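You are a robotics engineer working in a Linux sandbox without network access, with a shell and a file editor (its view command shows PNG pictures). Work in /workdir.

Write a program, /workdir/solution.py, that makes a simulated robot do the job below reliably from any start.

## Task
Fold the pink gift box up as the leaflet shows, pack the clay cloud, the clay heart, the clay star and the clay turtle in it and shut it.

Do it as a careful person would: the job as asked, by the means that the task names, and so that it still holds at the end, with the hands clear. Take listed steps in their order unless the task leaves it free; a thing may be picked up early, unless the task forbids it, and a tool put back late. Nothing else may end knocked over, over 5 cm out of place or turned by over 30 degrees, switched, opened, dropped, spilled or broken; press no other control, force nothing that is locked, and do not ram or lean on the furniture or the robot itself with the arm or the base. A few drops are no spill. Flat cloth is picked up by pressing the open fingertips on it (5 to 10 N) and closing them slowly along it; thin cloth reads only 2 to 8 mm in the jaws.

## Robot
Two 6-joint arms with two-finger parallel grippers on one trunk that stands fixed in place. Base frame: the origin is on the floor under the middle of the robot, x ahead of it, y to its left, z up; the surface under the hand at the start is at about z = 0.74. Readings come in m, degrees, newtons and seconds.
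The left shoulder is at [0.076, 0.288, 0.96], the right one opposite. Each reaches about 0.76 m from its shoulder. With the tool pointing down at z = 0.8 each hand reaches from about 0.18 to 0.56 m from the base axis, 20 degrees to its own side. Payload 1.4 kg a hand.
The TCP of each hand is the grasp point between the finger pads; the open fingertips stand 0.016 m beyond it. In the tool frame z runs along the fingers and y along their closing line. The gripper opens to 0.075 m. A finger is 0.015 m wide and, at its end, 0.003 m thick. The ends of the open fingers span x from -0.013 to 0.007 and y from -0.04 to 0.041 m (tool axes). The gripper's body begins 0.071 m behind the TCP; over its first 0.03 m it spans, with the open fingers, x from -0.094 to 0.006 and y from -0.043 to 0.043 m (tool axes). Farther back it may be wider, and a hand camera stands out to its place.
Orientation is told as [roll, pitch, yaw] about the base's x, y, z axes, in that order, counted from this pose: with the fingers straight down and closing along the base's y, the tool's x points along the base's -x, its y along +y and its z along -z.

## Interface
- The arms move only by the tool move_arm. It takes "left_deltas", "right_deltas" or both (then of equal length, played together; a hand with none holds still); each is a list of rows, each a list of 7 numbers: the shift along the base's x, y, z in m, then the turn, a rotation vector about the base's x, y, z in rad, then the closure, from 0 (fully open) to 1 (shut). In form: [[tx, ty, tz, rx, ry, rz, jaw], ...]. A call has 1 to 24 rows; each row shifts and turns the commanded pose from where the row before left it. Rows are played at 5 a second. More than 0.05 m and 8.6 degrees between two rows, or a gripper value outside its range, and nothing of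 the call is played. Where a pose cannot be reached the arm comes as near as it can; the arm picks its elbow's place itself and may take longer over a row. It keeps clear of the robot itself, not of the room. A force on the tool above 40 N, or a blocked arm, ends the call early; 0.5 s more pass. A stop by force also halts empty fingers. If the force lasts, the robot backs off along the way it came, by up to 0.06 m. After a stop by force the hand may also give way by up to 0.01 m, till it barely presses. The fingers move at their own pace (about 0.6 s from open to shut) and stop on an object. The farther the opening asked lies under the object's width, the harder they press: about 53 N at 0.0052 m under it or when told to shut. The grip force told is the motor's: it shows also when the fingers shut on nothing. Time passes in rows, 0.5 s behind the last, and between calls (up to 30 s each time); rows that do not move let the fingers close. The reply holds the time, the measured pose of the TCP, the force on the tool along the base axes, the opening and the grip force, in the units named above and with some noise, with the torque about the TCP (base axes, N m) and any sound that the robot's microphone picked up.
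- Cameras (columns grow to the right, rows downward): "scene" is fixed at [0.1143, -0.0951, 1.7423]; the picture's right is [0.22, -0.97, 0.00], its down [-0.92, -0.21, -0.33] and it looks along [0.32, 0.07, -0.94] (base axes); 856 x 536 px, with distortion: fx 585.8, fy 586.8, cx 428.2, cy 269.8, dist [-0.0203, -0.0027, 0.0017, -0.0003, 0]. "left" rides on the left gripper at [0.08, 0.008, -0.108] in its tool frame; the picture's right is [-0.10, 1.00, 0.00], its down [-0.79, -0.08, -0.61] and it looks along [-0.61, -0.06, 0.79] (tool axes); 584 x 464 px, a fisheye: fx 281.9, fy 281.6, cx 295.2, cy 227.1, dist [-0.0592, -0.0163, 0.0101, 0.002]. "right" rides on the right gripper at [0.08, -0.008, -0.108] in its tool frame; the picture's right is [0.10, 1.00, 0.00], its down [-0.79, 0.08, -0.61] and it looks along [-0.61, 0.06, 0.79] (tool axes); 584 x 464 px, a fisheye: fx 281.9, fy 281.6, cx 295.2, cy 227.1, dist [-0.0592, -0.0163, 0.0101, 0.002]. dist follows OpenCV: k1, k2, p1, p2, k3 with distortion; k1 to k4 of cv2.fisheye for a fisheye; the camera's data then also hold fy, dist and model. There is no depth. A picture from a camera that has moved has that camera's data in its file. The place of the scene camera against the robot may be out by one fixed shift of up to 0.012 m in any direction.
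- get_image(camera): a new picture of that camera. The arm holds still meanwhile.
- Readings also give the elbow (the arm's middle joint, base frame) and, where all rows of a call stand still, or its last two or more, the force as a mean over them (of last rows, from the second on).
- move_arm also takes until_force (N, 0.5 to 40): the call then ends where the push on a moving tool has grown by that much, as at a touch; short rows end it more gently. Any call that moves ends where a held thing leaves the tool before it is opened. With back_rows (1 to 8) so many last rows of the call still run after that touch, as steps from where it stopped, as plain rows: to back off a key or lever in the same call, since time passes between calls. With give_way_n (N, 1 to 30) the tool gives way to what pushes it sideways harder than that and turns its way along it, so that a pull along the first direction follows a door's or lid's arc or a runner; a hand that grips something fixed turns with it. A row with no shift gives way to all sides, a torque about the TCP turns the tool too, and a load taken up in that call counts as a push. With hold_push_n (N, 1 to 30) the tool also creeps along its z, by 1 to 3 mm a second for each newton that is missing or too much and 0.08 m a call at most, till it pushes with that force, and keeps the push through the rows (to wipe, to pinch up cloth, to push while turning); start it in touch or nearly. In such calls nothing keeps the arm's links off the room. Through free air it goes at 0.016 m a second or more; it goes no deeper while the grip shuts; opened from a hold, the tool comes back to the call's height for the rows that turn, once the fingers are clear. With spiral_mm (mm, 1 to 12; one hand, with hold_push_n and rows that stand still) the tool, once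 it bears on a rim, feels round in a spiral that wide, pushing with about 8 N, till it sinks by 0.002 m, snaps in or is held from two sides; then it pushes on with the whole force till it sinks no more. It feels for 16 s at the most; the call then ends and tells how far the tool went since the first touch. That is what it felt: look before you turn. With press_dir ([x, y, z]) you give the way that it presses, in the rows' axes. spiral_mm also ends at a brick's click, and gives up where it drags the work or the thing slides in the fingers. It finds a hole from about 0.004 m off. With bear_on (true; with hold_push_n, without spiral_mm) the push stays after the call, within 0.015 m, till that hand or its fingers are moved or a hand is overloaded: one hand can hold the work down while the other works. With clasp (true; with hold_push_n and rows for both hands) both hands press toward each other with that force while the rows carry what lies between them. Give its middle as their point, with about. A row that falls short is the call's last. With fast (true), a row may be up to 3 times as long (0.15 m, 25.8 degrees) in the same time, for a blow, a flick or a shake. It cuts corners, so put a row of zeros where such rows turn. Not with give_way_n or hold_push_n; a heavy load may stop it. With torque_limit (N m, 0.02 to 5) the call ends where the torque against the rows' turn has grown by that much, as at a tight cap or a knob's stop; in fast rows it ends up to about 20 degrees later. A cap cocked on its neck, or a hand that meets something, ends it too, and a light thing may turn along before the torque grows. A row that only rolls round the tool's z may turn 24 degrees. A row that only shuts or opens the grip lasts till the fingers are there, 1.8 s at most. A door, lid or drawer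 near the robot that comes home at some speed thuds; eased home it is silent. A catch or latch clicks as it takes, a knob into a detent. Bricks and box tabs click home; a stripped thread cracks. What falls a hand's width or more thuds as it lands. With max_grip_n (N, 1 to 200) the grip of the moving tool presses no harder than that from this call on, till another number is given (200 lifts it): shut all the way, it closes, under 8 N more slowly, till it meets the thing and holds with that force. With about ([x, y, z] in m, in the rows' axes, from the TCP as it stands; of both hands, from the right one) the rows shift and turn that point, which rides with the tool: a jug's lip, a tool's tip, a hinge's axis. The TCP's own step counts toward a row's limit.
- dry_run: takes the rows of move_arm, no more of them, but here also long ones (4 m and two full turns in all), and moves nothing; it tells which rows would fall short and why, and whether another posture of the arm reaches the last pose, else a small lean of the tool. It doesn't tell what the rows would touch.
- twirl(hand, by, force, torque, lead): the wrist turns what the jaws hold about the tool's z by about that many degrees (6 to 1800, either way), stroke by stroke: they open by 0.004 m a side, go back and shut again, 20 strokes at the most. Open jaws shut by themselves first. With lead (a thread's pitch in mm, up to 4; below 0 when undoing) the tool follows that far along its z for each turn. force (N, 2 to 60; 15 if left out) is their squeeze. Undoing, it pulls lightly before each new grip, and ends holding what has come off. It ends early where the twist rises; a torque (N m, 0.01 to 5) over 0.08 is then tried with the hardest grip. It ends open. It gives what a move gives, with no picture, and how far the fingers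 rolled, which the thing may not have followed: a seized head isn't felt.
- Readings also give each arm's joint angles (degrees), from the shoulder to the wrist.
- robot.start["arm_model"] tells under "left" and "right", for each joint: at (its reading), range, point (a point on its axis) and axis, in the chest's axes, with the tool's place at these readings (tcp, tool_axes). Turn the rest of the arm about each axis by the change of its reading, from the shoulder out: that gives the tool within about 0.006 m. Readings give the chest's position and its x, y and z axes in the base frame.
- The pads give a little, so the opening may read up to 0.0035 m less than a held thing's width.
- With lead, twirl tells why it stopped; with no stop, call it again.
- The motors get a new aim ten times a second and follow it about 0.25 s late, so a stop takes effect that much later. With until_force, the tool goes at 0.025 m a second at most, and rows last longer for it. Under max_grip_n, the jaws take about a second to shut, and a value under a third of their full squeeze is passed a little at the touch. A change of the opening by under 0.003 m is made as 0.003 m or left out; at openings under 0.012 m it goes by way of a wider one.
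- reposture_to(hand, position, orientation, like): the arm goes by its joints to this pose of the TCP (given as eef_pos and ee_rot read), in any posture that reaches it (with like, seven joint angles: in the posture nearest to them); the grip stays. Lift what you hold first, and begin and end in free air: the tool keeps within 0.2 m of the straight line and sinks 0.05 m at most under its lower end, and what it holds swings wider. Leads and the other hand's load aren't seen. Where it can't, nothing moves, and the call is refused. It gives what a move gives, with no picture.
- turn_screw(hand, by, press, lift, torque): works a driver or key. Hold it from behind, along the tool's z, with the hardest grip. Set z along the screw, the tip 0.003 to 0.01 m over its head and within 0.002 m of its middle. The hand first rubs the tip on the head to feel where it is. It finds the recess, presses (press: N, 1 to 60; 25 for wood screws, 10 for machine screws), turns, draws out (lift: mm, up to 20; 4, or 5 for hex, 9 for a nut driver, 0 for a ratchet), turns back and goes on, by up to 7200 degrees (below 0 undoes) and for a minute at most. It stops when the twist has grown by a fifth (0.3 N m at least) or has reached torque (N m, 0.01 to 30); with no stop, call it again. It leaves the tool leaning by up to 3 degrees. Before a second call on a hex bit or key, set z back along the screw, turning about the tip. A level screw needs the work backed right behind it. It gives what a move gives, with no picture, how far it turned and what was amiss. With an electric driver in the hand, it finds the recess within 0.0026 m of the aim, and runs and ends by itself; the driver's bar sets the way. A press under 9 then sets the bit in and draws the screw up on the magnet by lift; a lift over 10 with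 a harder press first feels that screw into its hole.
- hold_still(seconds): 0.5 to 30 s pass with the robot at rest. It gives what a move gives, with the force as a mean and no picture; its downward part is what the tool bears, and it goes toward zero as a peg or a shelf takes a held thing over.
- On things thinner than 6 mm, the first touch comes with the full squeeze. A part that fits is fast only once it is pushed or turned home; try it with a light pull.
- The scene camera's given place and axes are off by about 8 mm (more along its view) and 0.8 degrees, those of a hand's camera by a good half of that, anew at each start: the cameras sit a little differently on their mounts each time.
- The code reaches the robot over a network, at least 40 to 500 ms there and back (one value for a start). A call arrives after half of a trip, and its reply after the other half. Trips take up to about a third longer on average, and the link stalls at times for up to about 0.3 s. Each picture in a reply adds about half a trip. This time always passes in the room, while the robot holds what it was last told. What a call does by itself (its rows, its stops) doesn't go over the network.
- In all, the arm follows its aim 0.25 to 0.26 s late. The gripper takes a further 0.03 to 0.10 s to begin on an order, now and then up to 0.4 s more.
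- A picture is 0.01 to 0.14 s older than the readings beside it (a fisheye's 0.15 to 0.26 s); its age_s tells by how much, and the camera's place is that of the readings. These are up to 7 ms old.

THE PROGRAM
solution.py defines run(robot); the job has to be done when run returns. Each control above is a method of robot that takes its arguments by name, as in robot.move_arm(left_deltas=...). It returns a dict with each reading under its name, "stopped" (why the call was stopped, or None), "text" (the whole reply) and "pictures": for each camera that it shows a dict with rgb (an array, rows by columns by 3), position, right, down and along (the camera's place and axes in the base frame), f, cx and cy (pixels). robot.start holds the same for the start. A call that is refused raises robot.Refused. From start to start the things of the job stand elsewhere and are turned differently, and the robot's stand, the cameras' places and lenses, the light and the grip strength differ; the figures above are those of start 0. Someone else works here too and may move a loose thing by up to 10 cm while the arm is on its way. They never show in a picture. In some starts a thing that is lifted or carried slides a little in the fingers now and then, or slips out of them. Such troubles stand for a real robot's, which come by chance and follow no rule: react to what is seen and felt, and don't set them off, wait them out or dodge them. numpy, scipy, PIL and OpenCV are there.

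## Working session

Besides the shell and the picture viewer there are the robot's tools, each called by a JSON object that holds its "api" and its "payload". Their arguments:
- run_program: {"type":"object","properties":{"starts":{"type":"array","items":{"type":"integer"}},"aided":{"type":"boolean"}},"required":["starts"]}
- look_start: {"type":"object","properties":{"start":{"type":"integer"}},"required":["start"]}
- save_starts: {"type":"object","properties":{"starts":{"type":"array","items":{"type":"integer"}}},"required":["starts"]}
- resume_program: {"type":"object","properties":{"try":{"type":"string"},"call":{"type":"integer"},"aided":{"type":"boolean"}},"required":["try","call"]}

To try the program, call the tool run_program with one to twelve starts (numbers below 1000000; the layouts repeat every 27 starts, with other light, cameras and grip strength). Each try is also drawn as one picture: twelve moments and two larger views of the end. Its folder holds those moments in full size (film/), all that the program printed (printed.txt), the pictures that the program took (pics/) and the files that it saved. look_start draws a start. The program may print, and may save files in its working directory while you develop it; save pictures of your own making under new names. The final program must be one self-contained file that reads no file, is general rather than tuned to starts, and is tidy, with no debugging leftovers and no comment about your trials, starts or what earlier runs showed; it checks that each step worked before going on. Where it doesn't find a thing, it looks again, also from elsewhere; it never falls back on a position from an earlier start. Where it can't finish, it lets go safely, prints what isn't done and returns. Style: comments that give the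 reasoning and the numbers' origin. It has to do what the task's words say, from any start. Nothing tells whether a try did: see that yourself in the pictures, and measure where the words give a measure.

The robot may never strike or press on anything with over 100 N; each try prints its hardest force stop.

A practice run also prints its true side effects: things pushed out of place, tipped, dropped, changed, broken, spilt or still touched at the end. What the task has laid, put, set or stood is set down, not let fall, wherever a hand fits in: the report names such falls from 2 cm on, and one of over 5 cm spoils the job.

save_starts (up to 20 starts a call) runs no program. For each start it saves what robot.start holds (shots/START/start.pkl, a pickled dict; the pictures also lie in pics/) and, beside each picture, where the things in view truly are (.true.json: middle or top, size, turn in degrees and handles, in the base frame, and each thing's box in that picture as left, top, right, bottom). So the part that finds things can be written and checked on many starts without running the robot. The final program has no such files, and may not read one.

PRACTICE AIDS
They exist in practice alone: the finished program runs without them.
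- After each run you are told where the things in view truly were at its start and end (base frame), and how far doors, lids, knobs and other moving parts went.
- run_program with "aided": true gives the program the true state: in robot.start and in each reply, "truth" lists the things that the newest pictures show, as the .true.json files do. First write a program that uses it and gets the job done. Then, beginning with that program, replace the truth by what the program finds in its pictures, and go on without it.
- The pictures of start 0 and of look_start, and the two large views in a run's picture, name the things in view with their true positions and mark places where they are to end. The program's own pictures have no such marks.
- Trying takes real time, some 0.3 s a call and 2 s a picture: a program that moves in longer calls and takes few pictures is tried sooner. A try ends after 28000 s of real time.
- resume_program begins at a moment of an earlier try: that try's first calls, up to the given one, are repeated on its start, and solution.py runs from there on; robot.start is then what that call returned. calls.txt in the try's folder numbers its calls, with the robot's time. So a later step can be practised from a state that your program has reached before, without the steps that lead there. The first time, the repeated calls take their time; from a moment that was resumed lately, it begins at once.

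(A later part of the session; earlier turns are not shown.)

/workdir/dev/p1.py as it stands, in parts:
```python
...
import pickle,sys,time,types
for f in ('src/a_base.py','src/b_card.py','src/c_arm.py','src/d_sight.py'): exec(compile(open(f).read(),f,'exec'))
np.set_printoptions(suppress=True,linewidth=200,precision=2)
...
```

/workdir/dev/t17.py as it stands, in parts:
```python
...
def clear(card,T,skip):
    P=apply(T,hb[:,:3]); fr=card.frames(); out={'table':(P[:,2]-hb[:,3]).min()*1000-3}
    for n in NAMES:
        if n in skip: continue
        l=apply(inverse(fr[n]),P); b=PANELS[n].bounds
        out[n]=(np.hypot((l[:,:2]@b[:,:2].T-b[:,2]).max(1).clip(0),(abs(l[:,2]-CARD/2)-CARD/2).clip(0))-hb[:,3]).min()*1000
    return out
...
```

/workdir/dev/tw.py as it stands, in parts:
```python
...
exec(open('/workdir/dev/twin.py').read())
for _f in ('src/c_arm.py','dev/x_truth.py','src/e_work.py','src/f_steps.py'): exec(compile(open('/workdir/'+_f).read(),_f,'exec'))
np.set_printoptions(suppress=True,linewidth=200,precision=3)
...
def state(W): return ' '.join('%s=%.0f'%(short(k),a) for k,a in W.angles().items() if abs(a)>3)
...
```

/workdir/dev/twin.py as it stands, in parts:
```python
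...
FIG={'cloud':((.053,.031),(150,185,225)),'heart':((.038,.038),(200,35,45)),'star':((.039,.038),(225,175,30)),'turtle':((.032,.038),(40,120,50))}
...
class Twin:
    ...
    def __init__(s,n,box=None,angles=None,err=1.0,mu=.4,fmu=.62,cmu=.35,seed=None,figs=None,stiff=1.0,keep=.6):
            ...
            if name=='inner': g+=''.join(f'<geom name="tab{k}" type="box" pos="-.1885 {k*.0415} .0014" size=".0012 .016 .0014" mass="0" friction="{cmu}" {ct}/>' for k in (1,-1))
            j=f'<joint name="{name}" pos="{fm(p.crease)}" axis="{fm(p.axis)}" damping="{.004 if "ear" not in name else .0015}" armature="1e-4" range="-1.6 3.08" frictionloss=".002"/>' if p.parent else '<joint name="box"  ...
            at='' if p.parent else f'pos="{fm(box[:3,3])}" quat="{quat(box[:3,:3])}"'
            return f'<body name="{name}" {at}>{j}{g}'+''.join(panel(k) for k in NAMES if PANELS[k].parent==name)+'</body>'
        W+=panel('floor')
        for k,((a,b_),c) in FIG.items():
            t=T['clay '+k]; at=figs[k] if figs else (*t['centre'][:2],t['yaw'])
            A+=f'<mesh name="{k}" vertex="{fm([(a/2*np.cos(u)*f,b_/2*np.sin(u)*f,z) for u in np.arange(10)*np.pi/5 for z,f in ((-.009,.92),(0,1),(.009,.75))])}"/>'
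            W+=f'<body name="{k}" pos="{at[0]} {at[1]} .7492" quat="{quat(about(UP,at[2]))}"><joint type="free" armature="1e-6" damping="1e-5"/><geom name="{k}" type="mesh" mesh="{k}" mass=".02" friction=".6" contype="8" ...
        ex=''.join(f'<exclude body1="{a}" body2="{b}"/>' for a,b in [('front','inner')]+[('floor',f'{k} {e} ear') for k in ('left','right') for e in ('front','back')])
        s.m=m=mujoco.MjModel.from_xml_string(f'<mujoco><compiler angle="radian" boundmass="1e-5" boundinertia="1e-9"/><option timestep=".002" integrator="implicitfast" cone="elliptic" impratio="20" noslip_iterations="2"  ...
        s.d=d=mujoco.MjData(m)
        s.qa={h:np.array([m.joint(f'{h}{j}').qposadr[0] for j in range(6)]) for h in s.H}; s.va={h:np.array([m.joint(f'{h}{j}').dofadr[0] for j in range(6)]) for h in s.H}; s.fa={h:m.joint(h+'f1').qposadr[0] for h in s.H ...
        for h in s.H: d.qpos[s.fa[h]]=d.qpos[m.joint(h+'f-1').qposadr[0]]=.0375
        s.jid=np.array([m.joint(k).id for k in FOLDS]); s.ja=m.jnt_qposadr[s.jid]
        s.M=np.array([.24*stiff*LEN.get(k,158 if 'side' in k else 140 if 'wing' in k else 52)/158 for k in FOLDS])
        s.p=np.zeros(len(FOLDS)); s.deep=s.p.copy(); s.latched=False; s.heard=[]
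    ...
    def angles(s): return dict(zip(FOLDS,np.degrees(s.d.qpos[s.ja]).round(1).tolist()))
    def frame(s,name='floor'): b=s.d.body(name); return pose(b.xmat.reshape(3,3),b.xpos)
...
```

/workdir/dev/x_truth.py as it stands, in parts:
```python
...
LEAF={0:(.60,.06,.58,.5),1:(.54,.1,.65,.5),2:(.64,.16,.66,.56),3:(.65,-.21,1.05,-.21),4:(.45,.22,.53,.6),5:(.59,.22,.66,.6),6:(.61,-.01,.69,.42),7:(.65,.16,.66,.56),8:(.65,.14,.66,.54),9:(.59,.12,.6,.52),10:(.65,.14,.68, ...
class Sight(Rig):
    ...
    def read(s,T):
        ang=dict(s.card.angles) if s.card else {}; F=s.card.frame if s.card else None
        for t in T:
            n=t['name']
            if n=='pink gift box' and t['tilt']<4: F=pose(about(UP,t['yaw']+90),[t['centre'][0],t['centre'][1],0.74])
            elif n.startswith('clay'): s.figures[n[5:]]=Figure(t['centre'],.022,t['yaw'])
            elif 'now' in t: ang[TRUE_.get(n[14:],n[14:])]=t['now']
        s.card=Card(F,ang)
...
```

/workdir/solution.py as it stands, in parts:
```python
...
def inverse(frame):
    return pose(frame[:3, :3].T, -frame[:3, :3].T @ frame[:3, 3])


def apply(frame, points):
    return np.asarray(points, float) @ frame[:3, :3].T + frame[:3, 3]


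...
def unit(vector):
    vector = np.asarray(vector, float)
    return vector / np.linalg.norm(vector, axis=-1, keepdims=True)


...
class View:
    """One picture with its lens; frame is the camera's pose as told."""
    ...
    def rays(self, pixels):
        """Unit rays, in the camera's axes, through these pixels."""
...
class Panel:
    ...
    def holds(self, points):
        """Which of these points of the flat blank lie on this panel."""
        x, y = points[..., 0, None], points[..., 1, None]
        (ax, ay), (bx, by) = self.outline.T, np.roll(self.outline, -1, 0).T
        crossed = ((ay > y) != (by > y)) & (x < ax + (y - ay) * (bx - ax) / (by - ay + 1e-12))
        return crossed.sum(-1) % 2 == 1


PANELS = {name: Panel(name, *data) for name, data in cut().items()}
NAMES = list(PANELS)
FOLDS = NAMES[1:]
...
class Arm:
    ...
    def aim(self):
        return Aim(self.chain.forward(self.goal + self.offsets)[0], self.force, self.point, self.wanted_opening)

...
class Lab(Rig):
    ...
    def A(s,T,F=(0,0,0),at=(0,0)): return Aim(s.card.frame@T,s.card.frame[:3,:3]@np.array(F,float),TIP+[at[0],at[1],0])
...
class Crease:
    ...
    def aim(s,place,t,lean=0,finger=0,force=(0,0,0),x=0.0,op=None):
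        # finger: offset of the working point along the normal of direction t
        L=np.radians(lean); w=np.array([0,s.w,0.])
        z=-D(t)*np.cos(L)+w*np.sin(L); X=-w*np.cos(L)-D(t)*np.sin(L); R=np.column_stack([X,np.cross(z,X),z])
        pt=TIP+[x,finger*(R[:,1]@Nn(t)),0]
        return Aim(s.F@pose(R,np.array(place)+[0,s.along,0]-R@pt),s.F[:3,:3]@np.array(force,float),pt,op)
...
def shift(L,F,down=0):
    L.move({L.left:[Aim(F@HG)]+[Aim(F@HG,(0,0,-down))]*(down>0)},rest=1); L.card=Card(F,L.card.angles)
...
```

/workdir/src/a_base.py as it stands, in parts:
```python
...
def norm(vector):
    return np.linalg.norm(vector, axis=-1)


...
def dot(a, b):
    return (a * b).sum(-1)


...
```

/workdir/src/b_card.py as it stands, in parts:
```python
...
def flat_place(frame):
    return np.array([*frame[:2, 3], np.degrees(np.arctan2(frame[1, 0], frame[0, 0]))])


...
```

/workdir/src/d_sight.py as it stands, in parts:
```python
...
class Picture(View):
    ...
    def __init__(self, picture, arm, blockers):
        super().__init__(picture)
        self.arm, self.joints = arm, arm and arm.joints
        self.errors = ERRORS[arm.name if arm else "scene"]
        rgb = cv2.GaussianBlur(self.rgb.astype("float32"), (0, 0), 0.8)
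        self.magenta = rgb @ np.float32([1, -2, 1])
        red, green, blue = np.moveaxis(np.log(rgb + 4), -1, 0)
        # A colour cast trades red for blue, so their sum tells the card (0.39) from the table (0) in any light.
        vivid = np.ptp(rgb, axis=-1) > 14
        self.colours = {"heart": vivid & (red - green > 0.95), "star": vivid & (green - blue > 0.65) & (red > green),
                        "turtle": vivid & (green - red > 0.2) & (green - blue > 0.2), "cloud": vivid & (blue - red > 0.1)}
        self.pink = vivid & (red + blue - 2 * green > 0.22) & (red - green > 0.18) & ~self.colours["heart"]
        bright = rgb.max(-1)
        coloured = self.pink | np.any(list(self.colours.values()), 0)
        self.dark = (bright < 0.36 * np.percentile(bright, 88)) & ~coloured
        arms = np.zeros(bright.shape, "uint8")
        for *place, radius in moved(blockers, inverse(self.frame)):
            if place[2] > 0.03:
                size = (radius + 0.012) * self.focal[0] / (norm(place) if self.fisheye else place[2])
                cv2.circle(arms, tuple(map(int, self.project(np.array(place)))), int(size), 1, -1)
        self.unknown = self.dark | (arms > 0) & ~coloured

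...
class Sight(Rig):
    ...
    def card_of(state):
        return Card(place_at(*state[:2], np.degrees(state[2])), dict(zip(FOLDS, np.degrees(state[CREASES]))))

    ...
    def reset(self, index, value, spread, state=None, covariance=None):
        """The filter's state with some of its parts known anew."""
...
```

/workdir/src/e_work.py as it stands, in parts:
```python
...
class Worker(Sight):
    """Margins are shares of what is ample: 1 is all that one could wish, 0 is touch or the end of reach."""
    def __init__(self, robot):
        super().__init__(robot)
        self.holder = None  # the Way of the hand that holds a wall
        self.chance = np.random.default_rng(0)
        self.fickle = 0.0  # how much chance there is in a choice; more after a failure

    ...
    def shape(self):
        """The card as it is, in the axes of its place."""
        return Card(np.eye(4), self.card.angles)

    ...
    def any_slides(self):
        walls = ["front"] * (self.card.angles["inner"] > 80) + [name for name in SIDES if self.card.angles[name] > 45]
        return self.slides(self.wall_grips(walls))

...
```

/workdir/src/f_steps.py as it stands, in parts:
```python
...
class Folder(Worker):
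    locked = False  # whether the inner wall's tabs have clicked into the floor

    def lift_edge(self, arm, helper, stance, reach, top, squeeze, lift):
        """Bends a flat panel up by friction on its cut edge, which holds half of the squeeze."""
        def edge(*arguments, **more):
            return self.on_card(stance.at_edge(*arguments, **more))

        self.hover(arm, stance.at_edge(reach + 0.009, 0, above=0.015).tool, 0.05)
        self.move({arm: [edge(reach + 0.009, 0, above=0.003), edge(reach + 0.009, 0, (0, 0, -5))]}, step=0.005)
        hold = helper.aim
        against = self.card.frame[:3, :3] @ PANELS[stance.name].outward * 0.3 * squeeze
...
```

```bash
cd /workdir; cat > dev/x_log.py <<'E'


# ---- development logging ----
import pickle, builtins, os, traceback, time
np.set_printoptions(suppress=True,linewidth=200,precision=3)
GUARD=globals().get('GUARD',True); LOG=globals().get('LOG','log.txt'); STOP=globals().get('STOP',None); RESUME=globals().get('RESUME',None); SAVE=globals().get('SAVE','')
def log(*a): builtins.print(*a,file=open(LOG,'a'))
def print(*a):
    log(*a)
    if LOG=='log.txt': builtins.print(' '.join(map(str,a))[:130])
TRUE_={'front wall':'front','wall top':'rim','inner wall':'inner','back wall':'back','lid flap':'flap','left lid wing':'left wing','right lid wing':'right wing'}
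def short(k): return ''.join(w[0] for w in k.split()) if ' ' in k else k
def parse(T):
    out={'angles':{},'figs':{}}
    for t in T or ():
        n=t['name']
        if n=='pink gift box': out['place']=np.array([*t['centre'][:2],(t['yaw']+270)%360-180]); out['tilt']=t['tilt']
        elif n.startswith('clay'): out['figs'][n[5:]]=np.array(t['centre'])
        elif 'now' in t: out['angles'][TRUE_.get(n[14:],n[14:])]=t['now']
    return out
class Counted:
    def __init__(s,robot,n=0): s.r=robot; s.n=n; s.start=robot.start; s.Refused=robot.Refused; s.clock=0; s.truth=None; s.moves=[]; s.job=None
    def __getattr__(s,k):
        def f(**kw):
            s.n+=1; r=getattr(s.r,k)(**kw); s.clock=r.get('clock',s.clock)
            if k=='get_image': s.truth=r.get('truth'); s.pic={a:b for a,b in r['pictures'][kw['camera']].items() if a!='rgb' or SAVE}
            elif k!='dry_run':
                ex={a:b for a,b in r.items() if not a.startswith(('left_','right_','chest','left joints','right joints')) and a not in('text','clock','truth','pictures') and b}
                if ex: log('   !!',s.n,str(ex)[:300])
                fr=[f.name for f in traceback.extract_stack()[:-1] if f.name not in('play','move','work','run','<lambda>','f','<module>')][-3:]
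                s.moves.append(dict(n=s.n,clock=s.clock,by=fr,r={a:b for a,b in r.items() if a.startswith(('left_','right_'))},card=s.job.card and (s.job.card.frame,s.job.card.angles),aim={a.name:(a.aim.tool,a.force,a.point,a.wanted_opening,a.offsets) for a in s.job.arms}))
            return r
        return f
LOOKS=[]
_picture=Sight.picture
def picture(s,arm,pic=None):
    p=_picture(s,arm,pic); r=s.robot; p.truth=parse(r.truth)
    p.entry=dict(n=r.n,cam=arm.name if arm else 'scene',pic=r.pic,truth=p.truth,arms={a.name:(a.joints,a.goal,a.offsets,a.mount,a.opening,a.wanted_opening) for a in s.arms}); LOOKS.append(p.entry); return p
Sight.picture=picture
def errors(s,T):
    d=flat_place(s.card.frame)-T.get('place',flat_place(s.card.frame)); d[2]=(d[2]+180)%360-180
    return d,{k:s.card.angles[k]-v for k,v in T['angles'].items()}
_fit=Sight.fit; FITS=[]
def fit(s,*a): FITS.append(_fit(s,*a)); return FITS[-1]
Sight.fit=fit
_study=Sight.study
def study(s,p):
    p.entry['prior']=(s.state.copy(),s.covariance.copy()); FITS.clear(); t=time.time(); ok=_study(s,p); T=p.truth; d,da=errors(s,T); p.entry['post']=s.state.copy(); f=max(FITS,key=lambda f:f.score)
    log('   look',s.robot.n,p.entry['cam'][0],'ok' if ok else 'BAD','%d/%d'%(f.right,f.wrong),*(['x%d'%len(FITS)] if len(FITS)>1 else []),(d*[1e3,1e3,1]).round().astype(int),*(['tilt',T['tilt']] if T.get('tilt',0)>1 else []),' '.join('%s=%.0f%+.0f'%(short(k),T['angles'][k],v) for k,v in da.items() if abs(v)>3.5))
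    if GUARD and 'place' in T and T['tilt']<4 and (not ok or norm(d[:2])>.016 or abs(d[2])>5 or max(map(abs,da.values()),default=0)>15):
        log('   GUARD'); s.state,s.covariance=p.entry['prior']; s.state,s.covariance=s.reset(PLACE,T['place']*[1,1,np.pi/180],[.004,.004,.015])
        for k,v in T['angles'].items(): s.state,s.covariance=s.reset([3+FOLDS.index(k)],np.radians(v),.02)
        f=_fit(s,p,s.state,s.covariance); log('   refit %d/%d'%(f.right,f.wrong))
        if f.wrong<.4*f.right: s.state,s.covariance=f.state,f.covariance
        s.card=s.card_of(s.state); ok=True
        for a in s.arms: a.offsets=s.state[ERRORS[a.name]][:12].reshape(2,6).sum(0)
    return ok
Sight.study=study
_choose=Worker.choose
def choose(s,*a,**k):
    t=time.time(); p=_choose(s,*a,**k); w,h=p.way,p.helper
    log('   plan',getattr(w,'name',''),w.arm.name,flat_place(p.frame).round(2),'score %.2f'%p.score,h and (h.wall,round(h.cost,2)),'%.1fs'%(time.time()-t)); return p
Worker.choose=choose
_withdraw=Job.withdraw
def withdraw(s):
    e=sys.exc_info()
    if e[2]: log('   at',s.robot.n,[(f.name,f.lineno) for f in traceback.extract_tb(e[2])[1:]])
    _withdraw(s)
Job.withdraw=withdraw
import sys
_next=Job.next_step
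def dump(s): pickle.dump(dict(looks=LOOKS,moves=s.robot.moves),open(SAVE+'log.pkl','wb'))
def next_step(s):
    step=_next(s); r=s.robot; T=parse(r.truth)
    if s.card:
        log('  state',flat_place(s.card.frame).round(3),' '.join('%s=%.0f'%(short(k),a) for k,a in s.card.angles.items() if abs(a)>3))
        if step and ('aside' in step[0] or 'pack' in step[0] or 'first' in step[0]):
            for e in LOOKS: T['figs'].update(e['truth']['figs'])
            log('  figs',' '.join('%s %s%s'%(k,(f.place[:2]*1e3).round().astype(int),((f.place-T['figs'].get(k,f.place))[:2]*1e3).round().astype(int)) for k,f in s.figures.items()))
        if len(LOOKS)==13 and not RESUME: log('  survey',(errors(s,LOOKS[0]['truth'])[0]*[1e3,1e3,1]).round(),'leaflet',s.leaflet and (np.array([s.leaflet[1][0],[s.leaflet[1][0,0],s.leaflet[1][1,1]]])@s.leaflet[0]).ravel().round(2),'left_end %.2f'%s.left_end,[np.degrees(a.offsets).round(1).tolist() for a in s.arms])
    log('STEP',r.n,'t=%.0f'%r.clock,step and step[0]); dump(s)
    s.robot=None; pickle.dump(s,open(SAVE+'job%d.pkl'%r.n,'wb')) if not SAVE else None; s.robot=r
    if STOP and step and STOP(s,r,step[0]): return None
    return step
Job.next_step=next_step
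class Loader(pickle.Unpickler):
    def find_class(s,m,n): return globals()[n] if n in('Job','Arm','Chain','Card','Figure','Way','Stance') else super().find_class(m,n)
def _reduce(s):
    return dict.fromkeys,([],),None
class Saver(pickle.Pickler):
    def persistent_id(s,o): return o.__name__ if isinstance(o,type) and o.__name__ in('Job','Arm','Chain','Card','Figure','Way','Stance') else None
Loader.persistent_load=lambda s,n: globals()[n]
_dump=pickle.dump
class pickle_:
    load=staticmethod(lambda f: Loader(f).load()); dump=staticmethod(lambda o,f: Saver(f).dump(o))
pickle=pickle_
_init=Job.__init__
def init(s,robot):
    if RESUME:
        s.__dict__.update(pickle.load(open('/workdir/runs/%s/job%d.pkl'%RESUME,'rb')).__dict__); s.robot=Counted(robot,RESUME[1])
        for a in s.arms: a.command=a.reading
    else: _init(s,Counted(robot))
    s.robot.job=s; globals()['JOB']=s
Job.__init__=init
_run=run
def run(robot):
    try: _run(robot)
    except Exception: print(traceback.format_exc()[-1200:])
    dump(JOB)
E
cat > dev/build.sh <<'E'
#!/bin/sh
# build.sh [python line with dev settings]   |   build.sh final
cd /workdir; cat src/[a-g]_*.py > solution.py
[ "$1" = final ] || { echo "$1" >> solution.py; cat dev/x_log.py >> solution.py; }
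python3 -m py_compile solution.py
E
chmod +x dev/build.sh
cat > dev/tj.py <<'E'
"""whole job in the twin, with rendered pictures: tj.py START [k=v ...]"""
import sys,time
exec(open('/workdir/dev/twin.py').read())
import pickle as pk
for _f in ('c_arm','d_sight','e_work','f_steps','g_job'): exec(compile(open(f'/workdir/src/{_f}.py').read(),_f,'exec'))
exec(open('/workdir/dev/x_truth.py').read().split('\n')[5])
N=int(sys.argv[1]); O=dict(a.split('=') for a in sys.argv[2:]); os.makedirs(f'/tmp/tw{N}',exist_ok=True)
SAVE=f'/tmp/tw{N}/'; LOG=SAVE+'log.txt'; open(LOG,'w'); GUARD=O.get('guard','0')=='1'
STOP=lambda s,r,name: O.get('stop','#') in name or r.clock>float(O.get('t',2000))
exec(compile(open('/workdir/dev/x_log.py').read(),'x_log','exec'))
RAYS={}
def render(s,cam,p):
    v=View(p); h,w=p['rgb'].shape[:2]; m,d=s.m,s.d
    if cam not in RAYS: RAYS[cam]=v.rays(np.stack(np.meshgrid(np.arange(w),np.arange(h)),-1).reshape(-1,2))
    F=v.frame@shift([.005,-.006,.008]) if cam=='scene' else s.frame(cam)@s.mount_true[cam]
    r=np.ascontiguousarray(RAYS[cam]@F[:3,:3].T); ids=np.zeros(len(r),'int32'); dist=np.zeros(len(r)); nr=np.zeros(3*len(r))
    for g in range(m.ngeom):
        if m.geom(g).name.endswith(('cam','stalk')): m.geom(g).group=3 if m.geom(g).name.startswith(cam) else 0
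    mujoco.mj_multiRay(m,d,F[:3,3].copy(),r.ravel(),np.array([1,1,1,0,1,1],'uint8'),True,-1,ids,dist,nr,len(r),5); nr=nr.reshape(-1,3)
    col=np.full((m.ngeom+1,3),35.); col[-1]=120; col[m.geom('table').id]=200,190,172; card=np.zeros(m.ngeom+1,bool)
    for k in NAMES+['tab1','tab-1']: col[m.geom(k).id]=175,112,118; card[m.geom(k).id]=True
    for k in FIG: col[m.geom(k).id]=FIG[k][1]
    c=col[ids]; z=d.xmat[m.geom_bodyid[ids]].reshape(-1,3,3)[:,:,2]; edge=card[ids]&(np.abs(dot(z,nr))<.5)
    # creases are round and pink
    b=m.geom_bodyid[ids[edge]]; loc=np.einsum('nji,nj->ni',d.xmat[b].reshape(-1,3,3),F[:3,3]+r[edge]*dist[edge,None]+.001*nr[edge]-d.xpos[b])
    edge[np.flatnonzero(edge)[np.any([q.holds(loc) for q in PANELS.values()],0)]]=False
    c[edge]=110,100,92; c*=(.7+.3*nr@unit([-.2,.2,.9]))[:,None]
    if cam!='scene': c[RAYS[cam][:,2]<np.cos(1.1)]=0
    return (cv2.GaussianBlur(c.reshape(h,w,3),(0,0),.6)+s.rng.normal(size=(h,w,3))*2).clip(0,255).astype('uint8')
def find_leaflet(s,P):
    a,b=np.array(LEAF[N%27]).reshape(2,2); d=unit(b-a); A=np.array([[d[1],-d[0]],d]); s.leaflet=A,np.array([A@a-.015,A@b+[.15,.015]])
Sight.find_leaflet=find_leaflet
W=Twin(N,err=float(O.get('err',2)),stiff=float(O.get('stiff',1)),mu=float(O.get('mu',.4))); W.render=render
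_n=Job.next_step
def next_step(s):
    if W.hits: log('  HITS',W.hits); W.hits={}
    return _n(s)
Job.next_step=next_step
t0=time.time(); run(W); log('wall %.0f'%(time.time()-t0),'peak %.0f'%W.peak,W.angles(),{k:apply(inverse(W.frame()),W.frame(k)[:3,3]).round(3).tolist() for k in FIG})
pk.dump(W.film,open(SAVE+'film.pkl','wb'))
E
sed -n 6p dev/x_truth.py | cut -c1-60; (timeout 550 python dev/tj.py 0 stop=ears > /tmp/o0.txt 2>&1 &  timeout 550 python dev/tj.py 19 stop=ears >/tmp/o1.txt 2>&1; wait); cat /tmp/o0.txt | tail; cat /tmp/tw0/log.txt | cut -c1-220
```

```text
LEAF={0:(.60,.06,.58,.5),1:(.54,.1,.65,.5),2:(.64,.16,.66,.5
STEP 0 t=0 finding the things
  state [ 0.353 -0.08   2.87 ] 
  figs heart [506 148][ -3 -17] star [ 622 -279][-4 -2] turtle [ 672 -143][-4 -3] cloud [ 672 -143][ 285 -217]
  survey [-0. -1. -0.] leaflet [0.59 0.04 0.56 0.51] left_end 0.41 [[0.0, -0.2, 0.2, -0.1, -0.2, 0.1], [0.2, 0.1, -0.1, -0.7, -0.6, -0.3]]
STEP 41 t=63 putting the heart aside
   look 44 l ok 63/0 [ 0 -1  0] 
   look 47 l ok 48/0 [ 0 -1  0] 
   look 57 l ok 0/0 [ 0 -1  0] 
  state [ 0.353 -0.08   2.861] 
  figs heart [266 411][ 1 -5] star [ 622 -279][-52 -55] turtle [ 672 -143][12 48] cloud [ 672 -143][ 247 -292]
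STEP 57 t=85 putting the cloud aside
   look 61 r ok 56/0 [ 0 -1  0] 
   look 64 r ok 45/0 [ 0 -1  0] 
   look 75 r ok 0/0 [ 0 -1  0] 
  state [ 0.353 -0.08   2.869] 
  figs heart [322 339][-1 -5] star [ 652 -230][55 28] turtle [261 290][ 1 -5] cloud [261 290][-214   43]
STEP 75 t=117 putting the star aside
   look 79 r ok 41/0 [ 0 -1  0] 
   look 82 r ok 46/0 [ 0 -1  0] 
   look 93 r ok 0/0 [ 0 -1  0] 
  state [ 0.353 -0.08   2.871] 
  figs heart [378 270][-1 -4] star [336 255][ 0 -4] turtle [251 247][ 2 -3] cloud [251 247][-273  -97]
STEP 93 t=148 putting the heart aside
   look 98 l ok 69/1 [ 0 -1  0] 
   look 108 l ok 0/0 [ 0 -1  0] 
  state [ 0.353 -0.08   2.932] 
  figs heart [264 408][ 1 -2] star [321 232][28 32] turtle [251 247][-25  11] cloud [537 373][-28 -52]
STEP 108 t=174 putting the turtle aside
   look 111 l ok 0/0 [ 0 -1  0] 
   look 122 l ok 60/1 [ 0 -1  0] 
  state [ 0.353 -0.08   2.831] 
  figs heart [206 381][3 1] star [243 159][1 4] turtle [341 406][0 1] cloud [341 406][-262  -92]
STEP 122 t=197 putting the star aside
   look 125 l ok 147/2 [ 0 -1  0] 
   look 135 l ok 0/0 [ 0 -1  0] 
  state [ 0.353 -0.08   2.878] 
  figs heart [206 381][55 28] star [414 420][-1 -2] turtle [382 377][ 0 -1] cloud [382 377][-253 -184]
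STEP 135 t=218 raising the first side
   plan  right [ 0.35 -0.08  2.88] score 0.84 (None, 0.06) 0.5s
   look 139 l ok 127/1 [ 0 -1  0] 
   look 143 r ok 114/1 [ 0 -1  0] 
   plan  right [ 0.37 -0.1  -7.23] score 0.93 None 0.1s
  state [ 0.373 -0.1   -7.228] rs=84
STEP 163 t=278 raising the left side
Traceback (most recent call last):
  File "x_log", line 107, in run
  File "g_job", line 242, in run
  File "g_job", line 229, in work
  File "g_job", line 198, in <lambda>
  File "f_steps", line 253, in side
  File "f_steps", line 238, in second_side
  File "f_steps", line 216, in plan_crease
  File "e_work", line 222, in any_slides
TypeError: can't multiply sequence by non-int of type 'numpy.bool'

wall 54 peak 26 {'front': -0.1, 'rim': 0.1, 'inner': 0.1, 'back': 0.0, 'lid': -0.0, 'flap': 0.0, 'left side': 0.0, 'left front ear': 0.2, 'left back ear': 0.1, 'left wing': 0.1, 'right side': 83.4, 'right front ear': 0.0
```

```bash
cd /workdir; python - <<'E'
p='src/d_sight.py'; s=open(p).read()
s=s.replace('''                        "turtle": vivid & (green - red > 0.2) & (green - blue > 0.2), "cloud": vivid & (blue - red > 0.1)}''','''                        "turtle": vivid & (green - red > 0.2) & (green - blue > 0.2),
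                        "cloud": vivid & (blue - red > 0.1) & (green - blue < 0.1)}''')
open(p,'w').write(s)
p='src/e_work.py'; s=open(p).read()
s=s.replace('''["front"] * (self.card.angles["inner"] > 80)''','''["front"] * self.locked''')
s=s.replace('''        self.chance = np''','''        self.locked = False  # whether the inner wall's tabs have clicked into the floor
        self.chance = np''')
open(p,'w').write(s)
p='src/f_steps.py'; s=open(p).read()
s=s.replace('''    locked = False  # whether the inner wall's tabs have clicked into the floor

''','')
open(p,'w').write(s)
p='dev/twin.py'; s=open(p).read()
s=s.replace('<joint type="free" armature="1e-6" damping="1e-5"/>','<joint type="free" armature="1e-4" damping="2e-3"/>')
open(p,'w').write(s)
E
cat > dev/tj.sh <<'E'
#!/bin/sh
# tj.sh "starts" opts : twin runs, two at a time
cd /workdir; S="$1"; shift; for n in $S; do echo $n; done | xargs -P 2 -I{} sh -c "timeout 540 python dev/tj.py {} $* > /tmp/o{}.txt 2>&1; cat /tmp/o{}.txt | tail -5"
E
chmod +x dev/tj.sh; dev/tj.sh "0 19"; cat /tmp/tw0/log.txt | cut -c1-200 | grep -v "look.*ok.*\] $"
```

```text
WARNING: Nan, Inf or huge value in QACC at DOF 38. The simulation is unstable. Time = 1168.1820.

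STEP 0 t=0 finding the things
  state [ 0.353 -0.08   2.876] 
  figs heart [502  85][-3 -5] star [ 488 -348][-2  0] turtle [ 661 -238][-5 -2] cloud [473 227][ 6 -5]
  survey [-0. -1. -0.] leaflet [0.59 0.04 0.56 0.51] left_end 0.41 [[0.0, -0.2, 0.2, -0.1, -0.2, 0.1], [0.2, 0.1, -0.1, -0.7, -0.5, -0.3]]
STEP 41 t=63 putting the cloud aside
  state [ 0.353 -0.08   2.876] 
  figs heart [508  94][3 4] star [ 488 -348][-2  0] turtle [ 661 -238][-5 -2] cloud [265 411][ 1 -3]
STEP 54 t=81 putting the heart aside
  state [ 0.352 -0.079  2.894] 
  figs heart [340 409][ 1 -2] star [ 488 -348][-2  0] turtle [ 661 -238][-5 -2] cloud [265 411][ 1 -3]
STEP 72 t=117 putting the turtle aside
  state [ 0.353 -0.079  2.949] 
  figs heart [340 409][ 1 -2] star [ 488 -348][-2  0] turtle [264 286][ 0 -4] cloud [265 411][ 1 -3]
STEP 87 t=146 putting the turtle aside
  state [ 0.352 -0.079  2.875] 
  figs heart [340 411][1 0] star [ 488 -348][-2  0] turtle [414 410][-1  0] cloud [265 411][ 1 -3]
STEP 102 t=174 putting the star aside
  state [ 0.352 -0.079  2.875] 
  figs heart [340 411][1 0] star [264 286][ 1 -4] turtle [414 410][-1  0] cloud [265 411][ 1 -3]
STEP 117 t=201 putting the star aside
  state [ 0.352 -0.079  2.875] 
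  figs heart [340 411][1 0] star [265 335][ 1 -3] turtle [414 410][-1  0] cloud [265 411][ 1 -3]
STEP 132 t=225 raising the first side
   plan  right [ 0.35 -0.08  2.87] score 0.84 (None, 0.06) 0.5s
   plan  right [ 0.37 -0.1  -7.24] score 0.93 None 0.1s
  state [ 0.373 -0.099 -7.236] rs=84
STEP 160 t=285 raising the left side
   plan left side left [ 0.39 -0.1  -7.24] score 0.94 ('right side', 0) 0.2s
   look 165 l BAD 63/90 x4 [16  1  1] tilt 4 
Trouble in raising the left side: the card does not look as it should
   at 165 [('<lambda>', 198), ('side', 251), ('second_side', 239), ('pinch_first', 202), ('hover', 266), ('look', 287)]
  state [ 0.373 -0.101 -7.579] rs=85
STEP 181 t=324 raising the left side
   plan left side left [ 0.37 -0.1  -7.58] score 0.69 ('right side', 0.15) 0.2s
   plan  left [  0.35  -0.1  -27.83] score 0.12 None 0.0s
  state [  0.352  -0.095 -27.829] ls=84 rs=85
STEP 203 t=372 folding 4 ears
   plan left front ear left [ 0.41 -0.16 12.17] score 0.63 ('right side', 0.15) 0.8s
   plan left back ear left [ 0.31 -0.14  2.17] score 0.56 ('right side', 0.15) 1.0s
   plan right front ear right [  0.43  -0.1  -47.83] score 0.87 ('left side', 0) 0.7s
   plan right back ear right [  0.35  -0.1  -27.83] score 0.85 ('left side', 0.15) 0.8s
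   look 212 r ok 68/8 [-1  1  1] tilt 5 
  state [  0.434  -0.095 -47.419] ls=83 rs=86 rfe=83
STEP 224 t=409 folding 3 ears
   plan left front ear left [ 0.43 -0.15 12.58] score 0.61 ('right side', 0.15) 1.0s
   plan left back ear left [ 0.39 -0.15 12.58] score 0.51 ('right side', 0.15) 1.2s
   plan right back ear right [  0.43  -0.09 -47.42] score 0.85 ('left side', 0.15) 0.7s
  state [  0.438  -0.091 -46.584] ls=84 rs=87 rfe=82 rbe=93
STEP 251 t=454 folding 2 ears
   plan left front ear left [ 0.44 -0.15 13.42] score 0.61 ('right side', 0.15) 0.9s
   plan left back ear left [ 0.4  -0.15 13.42] score 0.51 ('right side', 0.15) 1.1s
  state [ 0.439 -0.148 13.807] ls=85 lfe=84 rs=87 rfe=84 rbe=90
STEP 279 t=511 folding 1 ears
   plan left back ear left [ 0.38 -0.15 13.81] score 0.71 ('right side', 0) 1.2s
   look 285 l ok 107/0 [ 0 -1  0] tilt 2 
   look 297 l BAD 165/39 x4 [25  7  0] tilt 3 lbe=87+4
Trouble in folding 1 ears: the card does not look as it should
   at 297 [('<lambda>', 201), ('ears', 269), ('crease', 226), ('look', 287)]
  state [ 0.35  -0.157 13.33 ] ls=85 lfe=84 lbe=89 rs=86 rfe=84 rbe=90
STEP 313 t=582 raising the front
   plan front left [  0.37  -0.16 -56.67] score 0.42 ('right side', 0.15) 0.6s
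   look 317 r BAD 123/29 x4 [-1 -1  0] 
Trouble in raising the front: the card does not look as it should
   at 317 [('raise_front', 281), ('crease', 219), ('bring', 322), ('take', 298), ('hover', 266), ('look', 287)]
  state [ 0.35  -0.157 13.348] ls=85 lfe=84 lbe=88 rs=86 rfe=84 rbe=90
STEP 329 t=610 raising the front
   plan front left [  0.37  -0.1  -56.65] score 0.27 ('right side', 0.15) 0.8s
   look 358 l BAD 21/51 x4 [11  5  0] tilt 6 
Trouble in raising the front: the card does not look as it should
   at 358 [('raise_front', 281), ('crease', 226), ('look', 287)]
  state [  0.361  -0.102 -58.372] front=41 ls=85 lfe=84 lbe=87 rs=85 rfe=83 rbe=89
STEP 375 t=701 rolling the front over
   plan  left [  0.38  -0.1  -78.37] score 0.75 (None, 0.06) 5.1s
   !! 432 {'heard': 'click, click'}
   look 440 l ok 101/3 [ 2 -1  0] lfe=90-5 rfe=90-6
  state [  0.385  -0.1   -78.907] front=90 rim=90 inner=90 ls=89 lfe=89 lbe=87 rs=89 rfe=89 rbe=90
STEP 444 t=786 raising the back
   plan flap right [  0.47  -0.1  -68.91] score 0.74 ('front', 0.15) 0.5s
  state [  0.463  -0.096 -69.142] front=89 rim=90 inner=90 back=42 ls=89 lfe=89 lbe=88 rs=87 rfe=89 rbe=90
STEP 467 t=830 bending the left wing
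   plan left wing right [   0.44   -0.06 -139.14] score 0.68 ('front', 0.15) 0.8s
   look 493 r ok 170/9 [ 5 -2 -1] tilt 2 
  state [   0.437   -0.036 -140.051] front=89 rim=88 inner=90 back=44 ls=89 lfe=89 lbe=88 lw=85 rs=88 rfe=87 rbe=90
STEP 493 t=880 bending the right wing
   plan right wing left [  0.5   -0.04 159.95] score 0.69 ('front', 0.15) 0.9s
   look 510 r ok 166/10 [ 0 -1  0] rfe=90-6
   look 515 l ok 207/13 [-3 -1  0] lfe=89+4 rfe=89-5
   look 527 l ok 157/23 [ 5 -4 -1] tilt 3 lfe=89+4 rfe=89-5
  state [  0.506  -0.043 158.991] front=91 rim=89 inner=90 back=44 ls=90 lfe=93 lbe=88 lw=82 rs=89 rfe=84 rbe=89 rw=83
STEP 527 t=942 bending the flap
   plan flap left [ 0.43  0.04 78.99] score 0.56 ('front', 0) 1.7s
   look 533 l ok 115/1 [ 0  0 -1] lfe=89+4 rfe=89-5
   look 545 l ok 166/5 [0 1 1] lfe=89+4 rfe=89-5
  state [ 0.419  0.034 80.574] front=90 rim=88 inner=90 back=43 flap=92 ls=90 lfe=93 lbe=87 lw=83 rs=89 rfe=84 rbe=89 rw=83
  figs heart [334 406][-5 -5] star [261 335][-3 -3] turtle [422 406][ 7 -4] cloud [264 410][ 0 -4]
STEP 545 t=980 packing the star
   plan  left [ 0.42  0.03 80.57] score 1.00 None 0.2s
   look 552 l ok 68/3 [-3 -2  0] lfe=90+4 rfe=90-6
   look 563 l ok 89/8 [-2 -1  0] lfe=90+4 rfe=90-5
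  state [ 0.424  0.038 80.235] front=91 rim=88 inner=90 back=42 flap=93 ls=90 lfe=93 lbe=87 lw=83 rs=90 rfe=84 rbe=90 rw=83
  figs heart [336 409][-3 -2] star [392   8][-1  0] turtle [411 408][-4 -2] cloud [264 412][ 0 -2]
STEP 563 t=1014 packing the turtle
   look 567 l ok 77/1 [-1 -1  0] lfe=90+4 rfe=90-5
   look 577 l ok 144/8 [-1 -1  0] lfe=90+4 rfe=90-5
  state [ 0.425  0.038 80.179] front=91 rim=87 inner=90 back=42 flap=93 ls=90 lfe=93 lbe=87 lw=83 rs=90 rfe=84 rbe=90 rw=82
  figs heart [339 411][0 0] star [392   8][-1  0] turtle [393  74][ 0 -1] cloud [264 412][ 0 -2]
STEP 577 t=1039 packing the heart
   look 581 l ok 106/0 [-1 -1  0] lfe=90+4 rfe=90-5
   look 592 l ok 102/2 [-1 -1  0] lfe=90+4 rfe=90-5
  state [ 0.425  0.038 80.22 ] front=91 rim=86 inner=90 back=42 flap=93 ls=90 lfe=93 lbe=87 lw=83 rs=90 rfe=84 rbe=90 rw=83
  figs heart [452  63][ 0 -1] star [392   8][-1  0] turtle [393  74][ 0 -1] cloud [265 414][1 0]
STEP 592 t=1065 packing the cloud
   look 597 l ok 0/0 [-1 -1  0] lfe=90+4 rfe=90-5
   look 608 l ok 73/2 [-1 -1  0] rim=89-4 lfe=90+4 rfe=90-5
  state [ 0.425  0.038 80.198] front=91 rim=85 inner=90 back=42 flap=93 ls=90 lfe=93 lbe=87 lw=83 rs=90 rfe=84 rbe=90 rw=83
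STEP 608 t=1102 shutting the lid
   plan  left [ 0.42  0.04 80.2 ] score 0.58 ('front', 0.15) 0.7s
   look 614 r ok 145/10 [-1 -1  0] lfe=90+4 rfe=90-6
   look 620 l ok 148/1 [0 1 0] rim=89-5 rfe=90-6
   look 634 l ok 160/9 x4 [-1 -2  0] rim=89-4 lfe=90+4 lw=87-4 rfe=90-6 rw=87-5
  state [ 0.422  0.03  80.06 ] front=92 rim=85 inner=90 back=85 lid=81 flap=94 ls=90 lfe=93 lbe=87 lw=83 rs=90 rfe=84 rbe=90 rw=82
STEP 634 t=1161 shutting the lid
Trouble in shutting the lid: no way to reach it
   at 634 [('shut', 371), ('choose', 61), ('choose', 202)]
   look 641 s BAD 0/145 x16 [-239    4  -98] tilt 120 rim=89-4 back=59+26 lid=54+27 flap=85+9 ls=34+55 lfe=16+77 lbe=17+70 lw=79+4 rs=41+49 rfe=9+75 rbe=11+79
   look 644 l BAD 0/44 x4 [-238    4  -98] tilt 120 rim=89-4 back=59+21 lid=54+6 flap=85+9 ls=34+55 lfe=16+77 lbe=16+71 lw=79+4 rs=41+49 rfe=9+75 rbe=11+79
   look 647 l BAD 6/122 x4 [-237    4  -98] tilt 120 rim=89-4 back=59+21 lid=54+6 flap=85+9 ls=34+55 lfe=16+77 lbe=16+71 lw=79+4 rs=41+49 rfe=9+75 rbe=11+79
   look 651 r BAD 0/63 x4 [-235    4  -98] tilt 120 rim=89-4 back=59+21 lid=54+6 flap=85+9 ls=34+56 lfe=17+76 lbe=16+71 lw=79+4 rs=41+49 rfe=9+75 rbe=11+79
   look 654 r BAD 3/155 x4 [-235    4  -99] tilt 120 rim=89-4 back=59+21 lid=54+6 flap=85+9 ls=34+56 lfe=17+76 lbe=16+71 lw=79+4 rs=41+49 rfe=9+75 rbe=11+79
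  state [ 0.422  0.03  80.06 ] front=92 rim=85 inner=90 back=80 lid=60 flap=94 ls=90 lfe=93 lbe=87 lw=83 rs=90 rfe=84 rbe=90 rw=82
STEP 655 t=25 shutting the lid
Trouble in shutting the lid: no way to reach it
   at 655 [('shut', 371), ('choose', 61), ('choose', 202)]
   look 658 s BAD 5/144 x16 [-233    3  -99] tilt 120 rim=89-4 back=59+21 lid=54+6 flap=85+9 ls=34+56 lfe=17+76 lbe=16+71 lw=79+4 rs=41+49 rfe=9+75 rbe=11+79
   look 661 l BAD 0/44 x4 [-232    3  -99] tilt 120 rim=89-4 back=59+21 lid=54+6 flap=85+9 ls=34+56 lfe=18+75 lbe=17+70 lw=79+4 rs=41+49 rfe=9+75 rbe=11+79
   look 664 l BAD 6/122 x4 [-232    3  -99] tilt 120 rim=89-4 back=59+21 lid=54+6 flap=85+9 ls=34+56 lfe=18+75 lbe=17+70 lw=79+4 rs=41+49 rfe=9+75 rbe=11+79
   look 668 r BAD 0/65 x4 [-230    3  -99] tilt 120 rim=89-4 back=59+21 lid=54+6 flap=85+9 ls=34+56 lfe=18+75 lbe=17+70 lw=79+4 rs=41+49 rfe=9+75 rbe=11+79
   look 671 r BAD 7/140 x4 [-230    3  -99] tilt 120 rim=89-4 back=59+21 lid=54+6 flap=85+9 ls=34+56 lfe=18+75 lbe=17+70 lw=79+4 rs=41+49 rfe=9+75 rbe=11+79
  state [ 0.422  0.03  80.06 ] front=92 rim=85 inner=90 back=80 lid=60 flap=94 ls=90 lfe=93 lbe=87 lw=83 rs=90 rfe=84 rbe=90 rw=82
STEP 672 t=48 shutting the lid
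Trouble in shutting the lid: no way to reach it
   at 672 [('shut', 371), ('choose', 61), ('choose', 202)]
   look 675 s BAD 10/138 x16 [-230    3  -99] tilt 120 rim=89-4 back=59+21 lid=54+6 flap=85+9 ls=33+56 lfe=18+75 lbe=17+70 lw=79+4 rs=41+49 rfe=9+75 rbe=11+79
   look 678 l BAD 0/44 x4 [-229    3  -99] tilt 120 rim=89-4 back=59+22 lid=54+6 flap=85+9 ls=33+56 lfe=18+75 lbe=17+70 lw=79+4 rs=41+49 rfe=9+75 rbe=11+79
   look 681 l BAD 5/117 x4 [-229    3  -99] tilt 120 rim=89-4 back=59+22 lid=54+6 flap=85+9 ls=33+56 lfe=18+75 lbe=17+70 lw=79+4 rs=41+49 rfe=9+75 rbe=11+79
   look 685 r BAD 0/66 x4 [-228    2  -99] tilt 120 rim=89-4 back=59+22 lid=54+6 flap=85+9 ls=33+56 lfe=18+75 lbe=17+70 lw=79+4 rs=41+49 rfe=9+74 rbe=11+79
   look 688 r BAD 5/142 x4 [-228    2  -99] tilt 120 rim=89-4 back=59+22 lid=54+6 flap=85+9 ls=33+56 lfe=18+75 lbe=17+70 lw=79+4 rs=41+49 rfe=9+74 rbe=11+79
  state [ 0.422  0.03  80.06 ] front=92 rim=85 inner=90 back=81 lid=60 flap=94 ls=90 lfe=93 lbe=87 lw=83 rs=90 rfe=84 rbe=90 rw=82
STEP 689 t=72 shutting the lid
Trouble in shutting the lid: no way to reach it
   at 689 [('shut', 371), ('choose', 61), ('choose', 202)]
   look 692 s BAD 9/140 x16 [-228    1  -99] tilt 120 rim=89-4 back=59+22 lid=54+6 flap=85+9 ls=33+56 lfe=19+74 lbe=17+70 lw=79+4 rs=41+49 rfe=9+74 rbe=11+79
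   look 695 l BAD 0/44 x4 [-228    1 -100] tilt 120 rim=89-4 back=59+21 lid=54+6 flap=85+9 ls=33+56 lfe=19+74 lbe=17+70 lw=79+4 rs=41+49 rfe=9+74 rbe=11+79
   look 698 l BAD 7/121 x4 [-228    0 -100] tilt 120 rim=89-4 back=59+21 lid=54+6 flap=85+9 ls=33+56 lfe=19+74 lbe=17+70 lw=79+4 rs=41+49 rfe=9+74 rbe=11+79
   look 702 r BAD 0/65 x4 [-227   -1 -100] tilt 120 rim=89-4 back=59+21 lid=54+6 flap=85+9 ls=34+56 lfe=18+75 lbe=17+70 lw=79+4 rs=41+49 rfe=9+74 rbe=11+79
   look 705 r BAD 3/147 x4 [-227   -1 -100] tilt 120 rim=89-4 back=59+21 lid=54+6 flap=85+9 ls=34+56 lfe=18+75 lbe=16+71 lw=79+4 rs=41+49 rfe=9+74 rbe=11+79
  state [ 0.422  0.03  80.06 ] front=92 rim=85 inner=90 back=80 lid=60 flap=94 ls=90 lfe=93 lbe=87 lw=83 rs=90 rfe=84 rbe=90 rw=82
STEP 706 t=95 shutting the lid
Not done: shutting the lid, and what follows it.
wall 265 peak 33 {'front': 90.8, 'rim': 89.0, 'inner': 91.0, 'back': 58.9, 'lid': 54.2, 'flap': 84.8, 'left side': 34.9, 'left front ear': 16.1, 'left back ear': 16.1, 'left wing': 78.8, 'right side':
```

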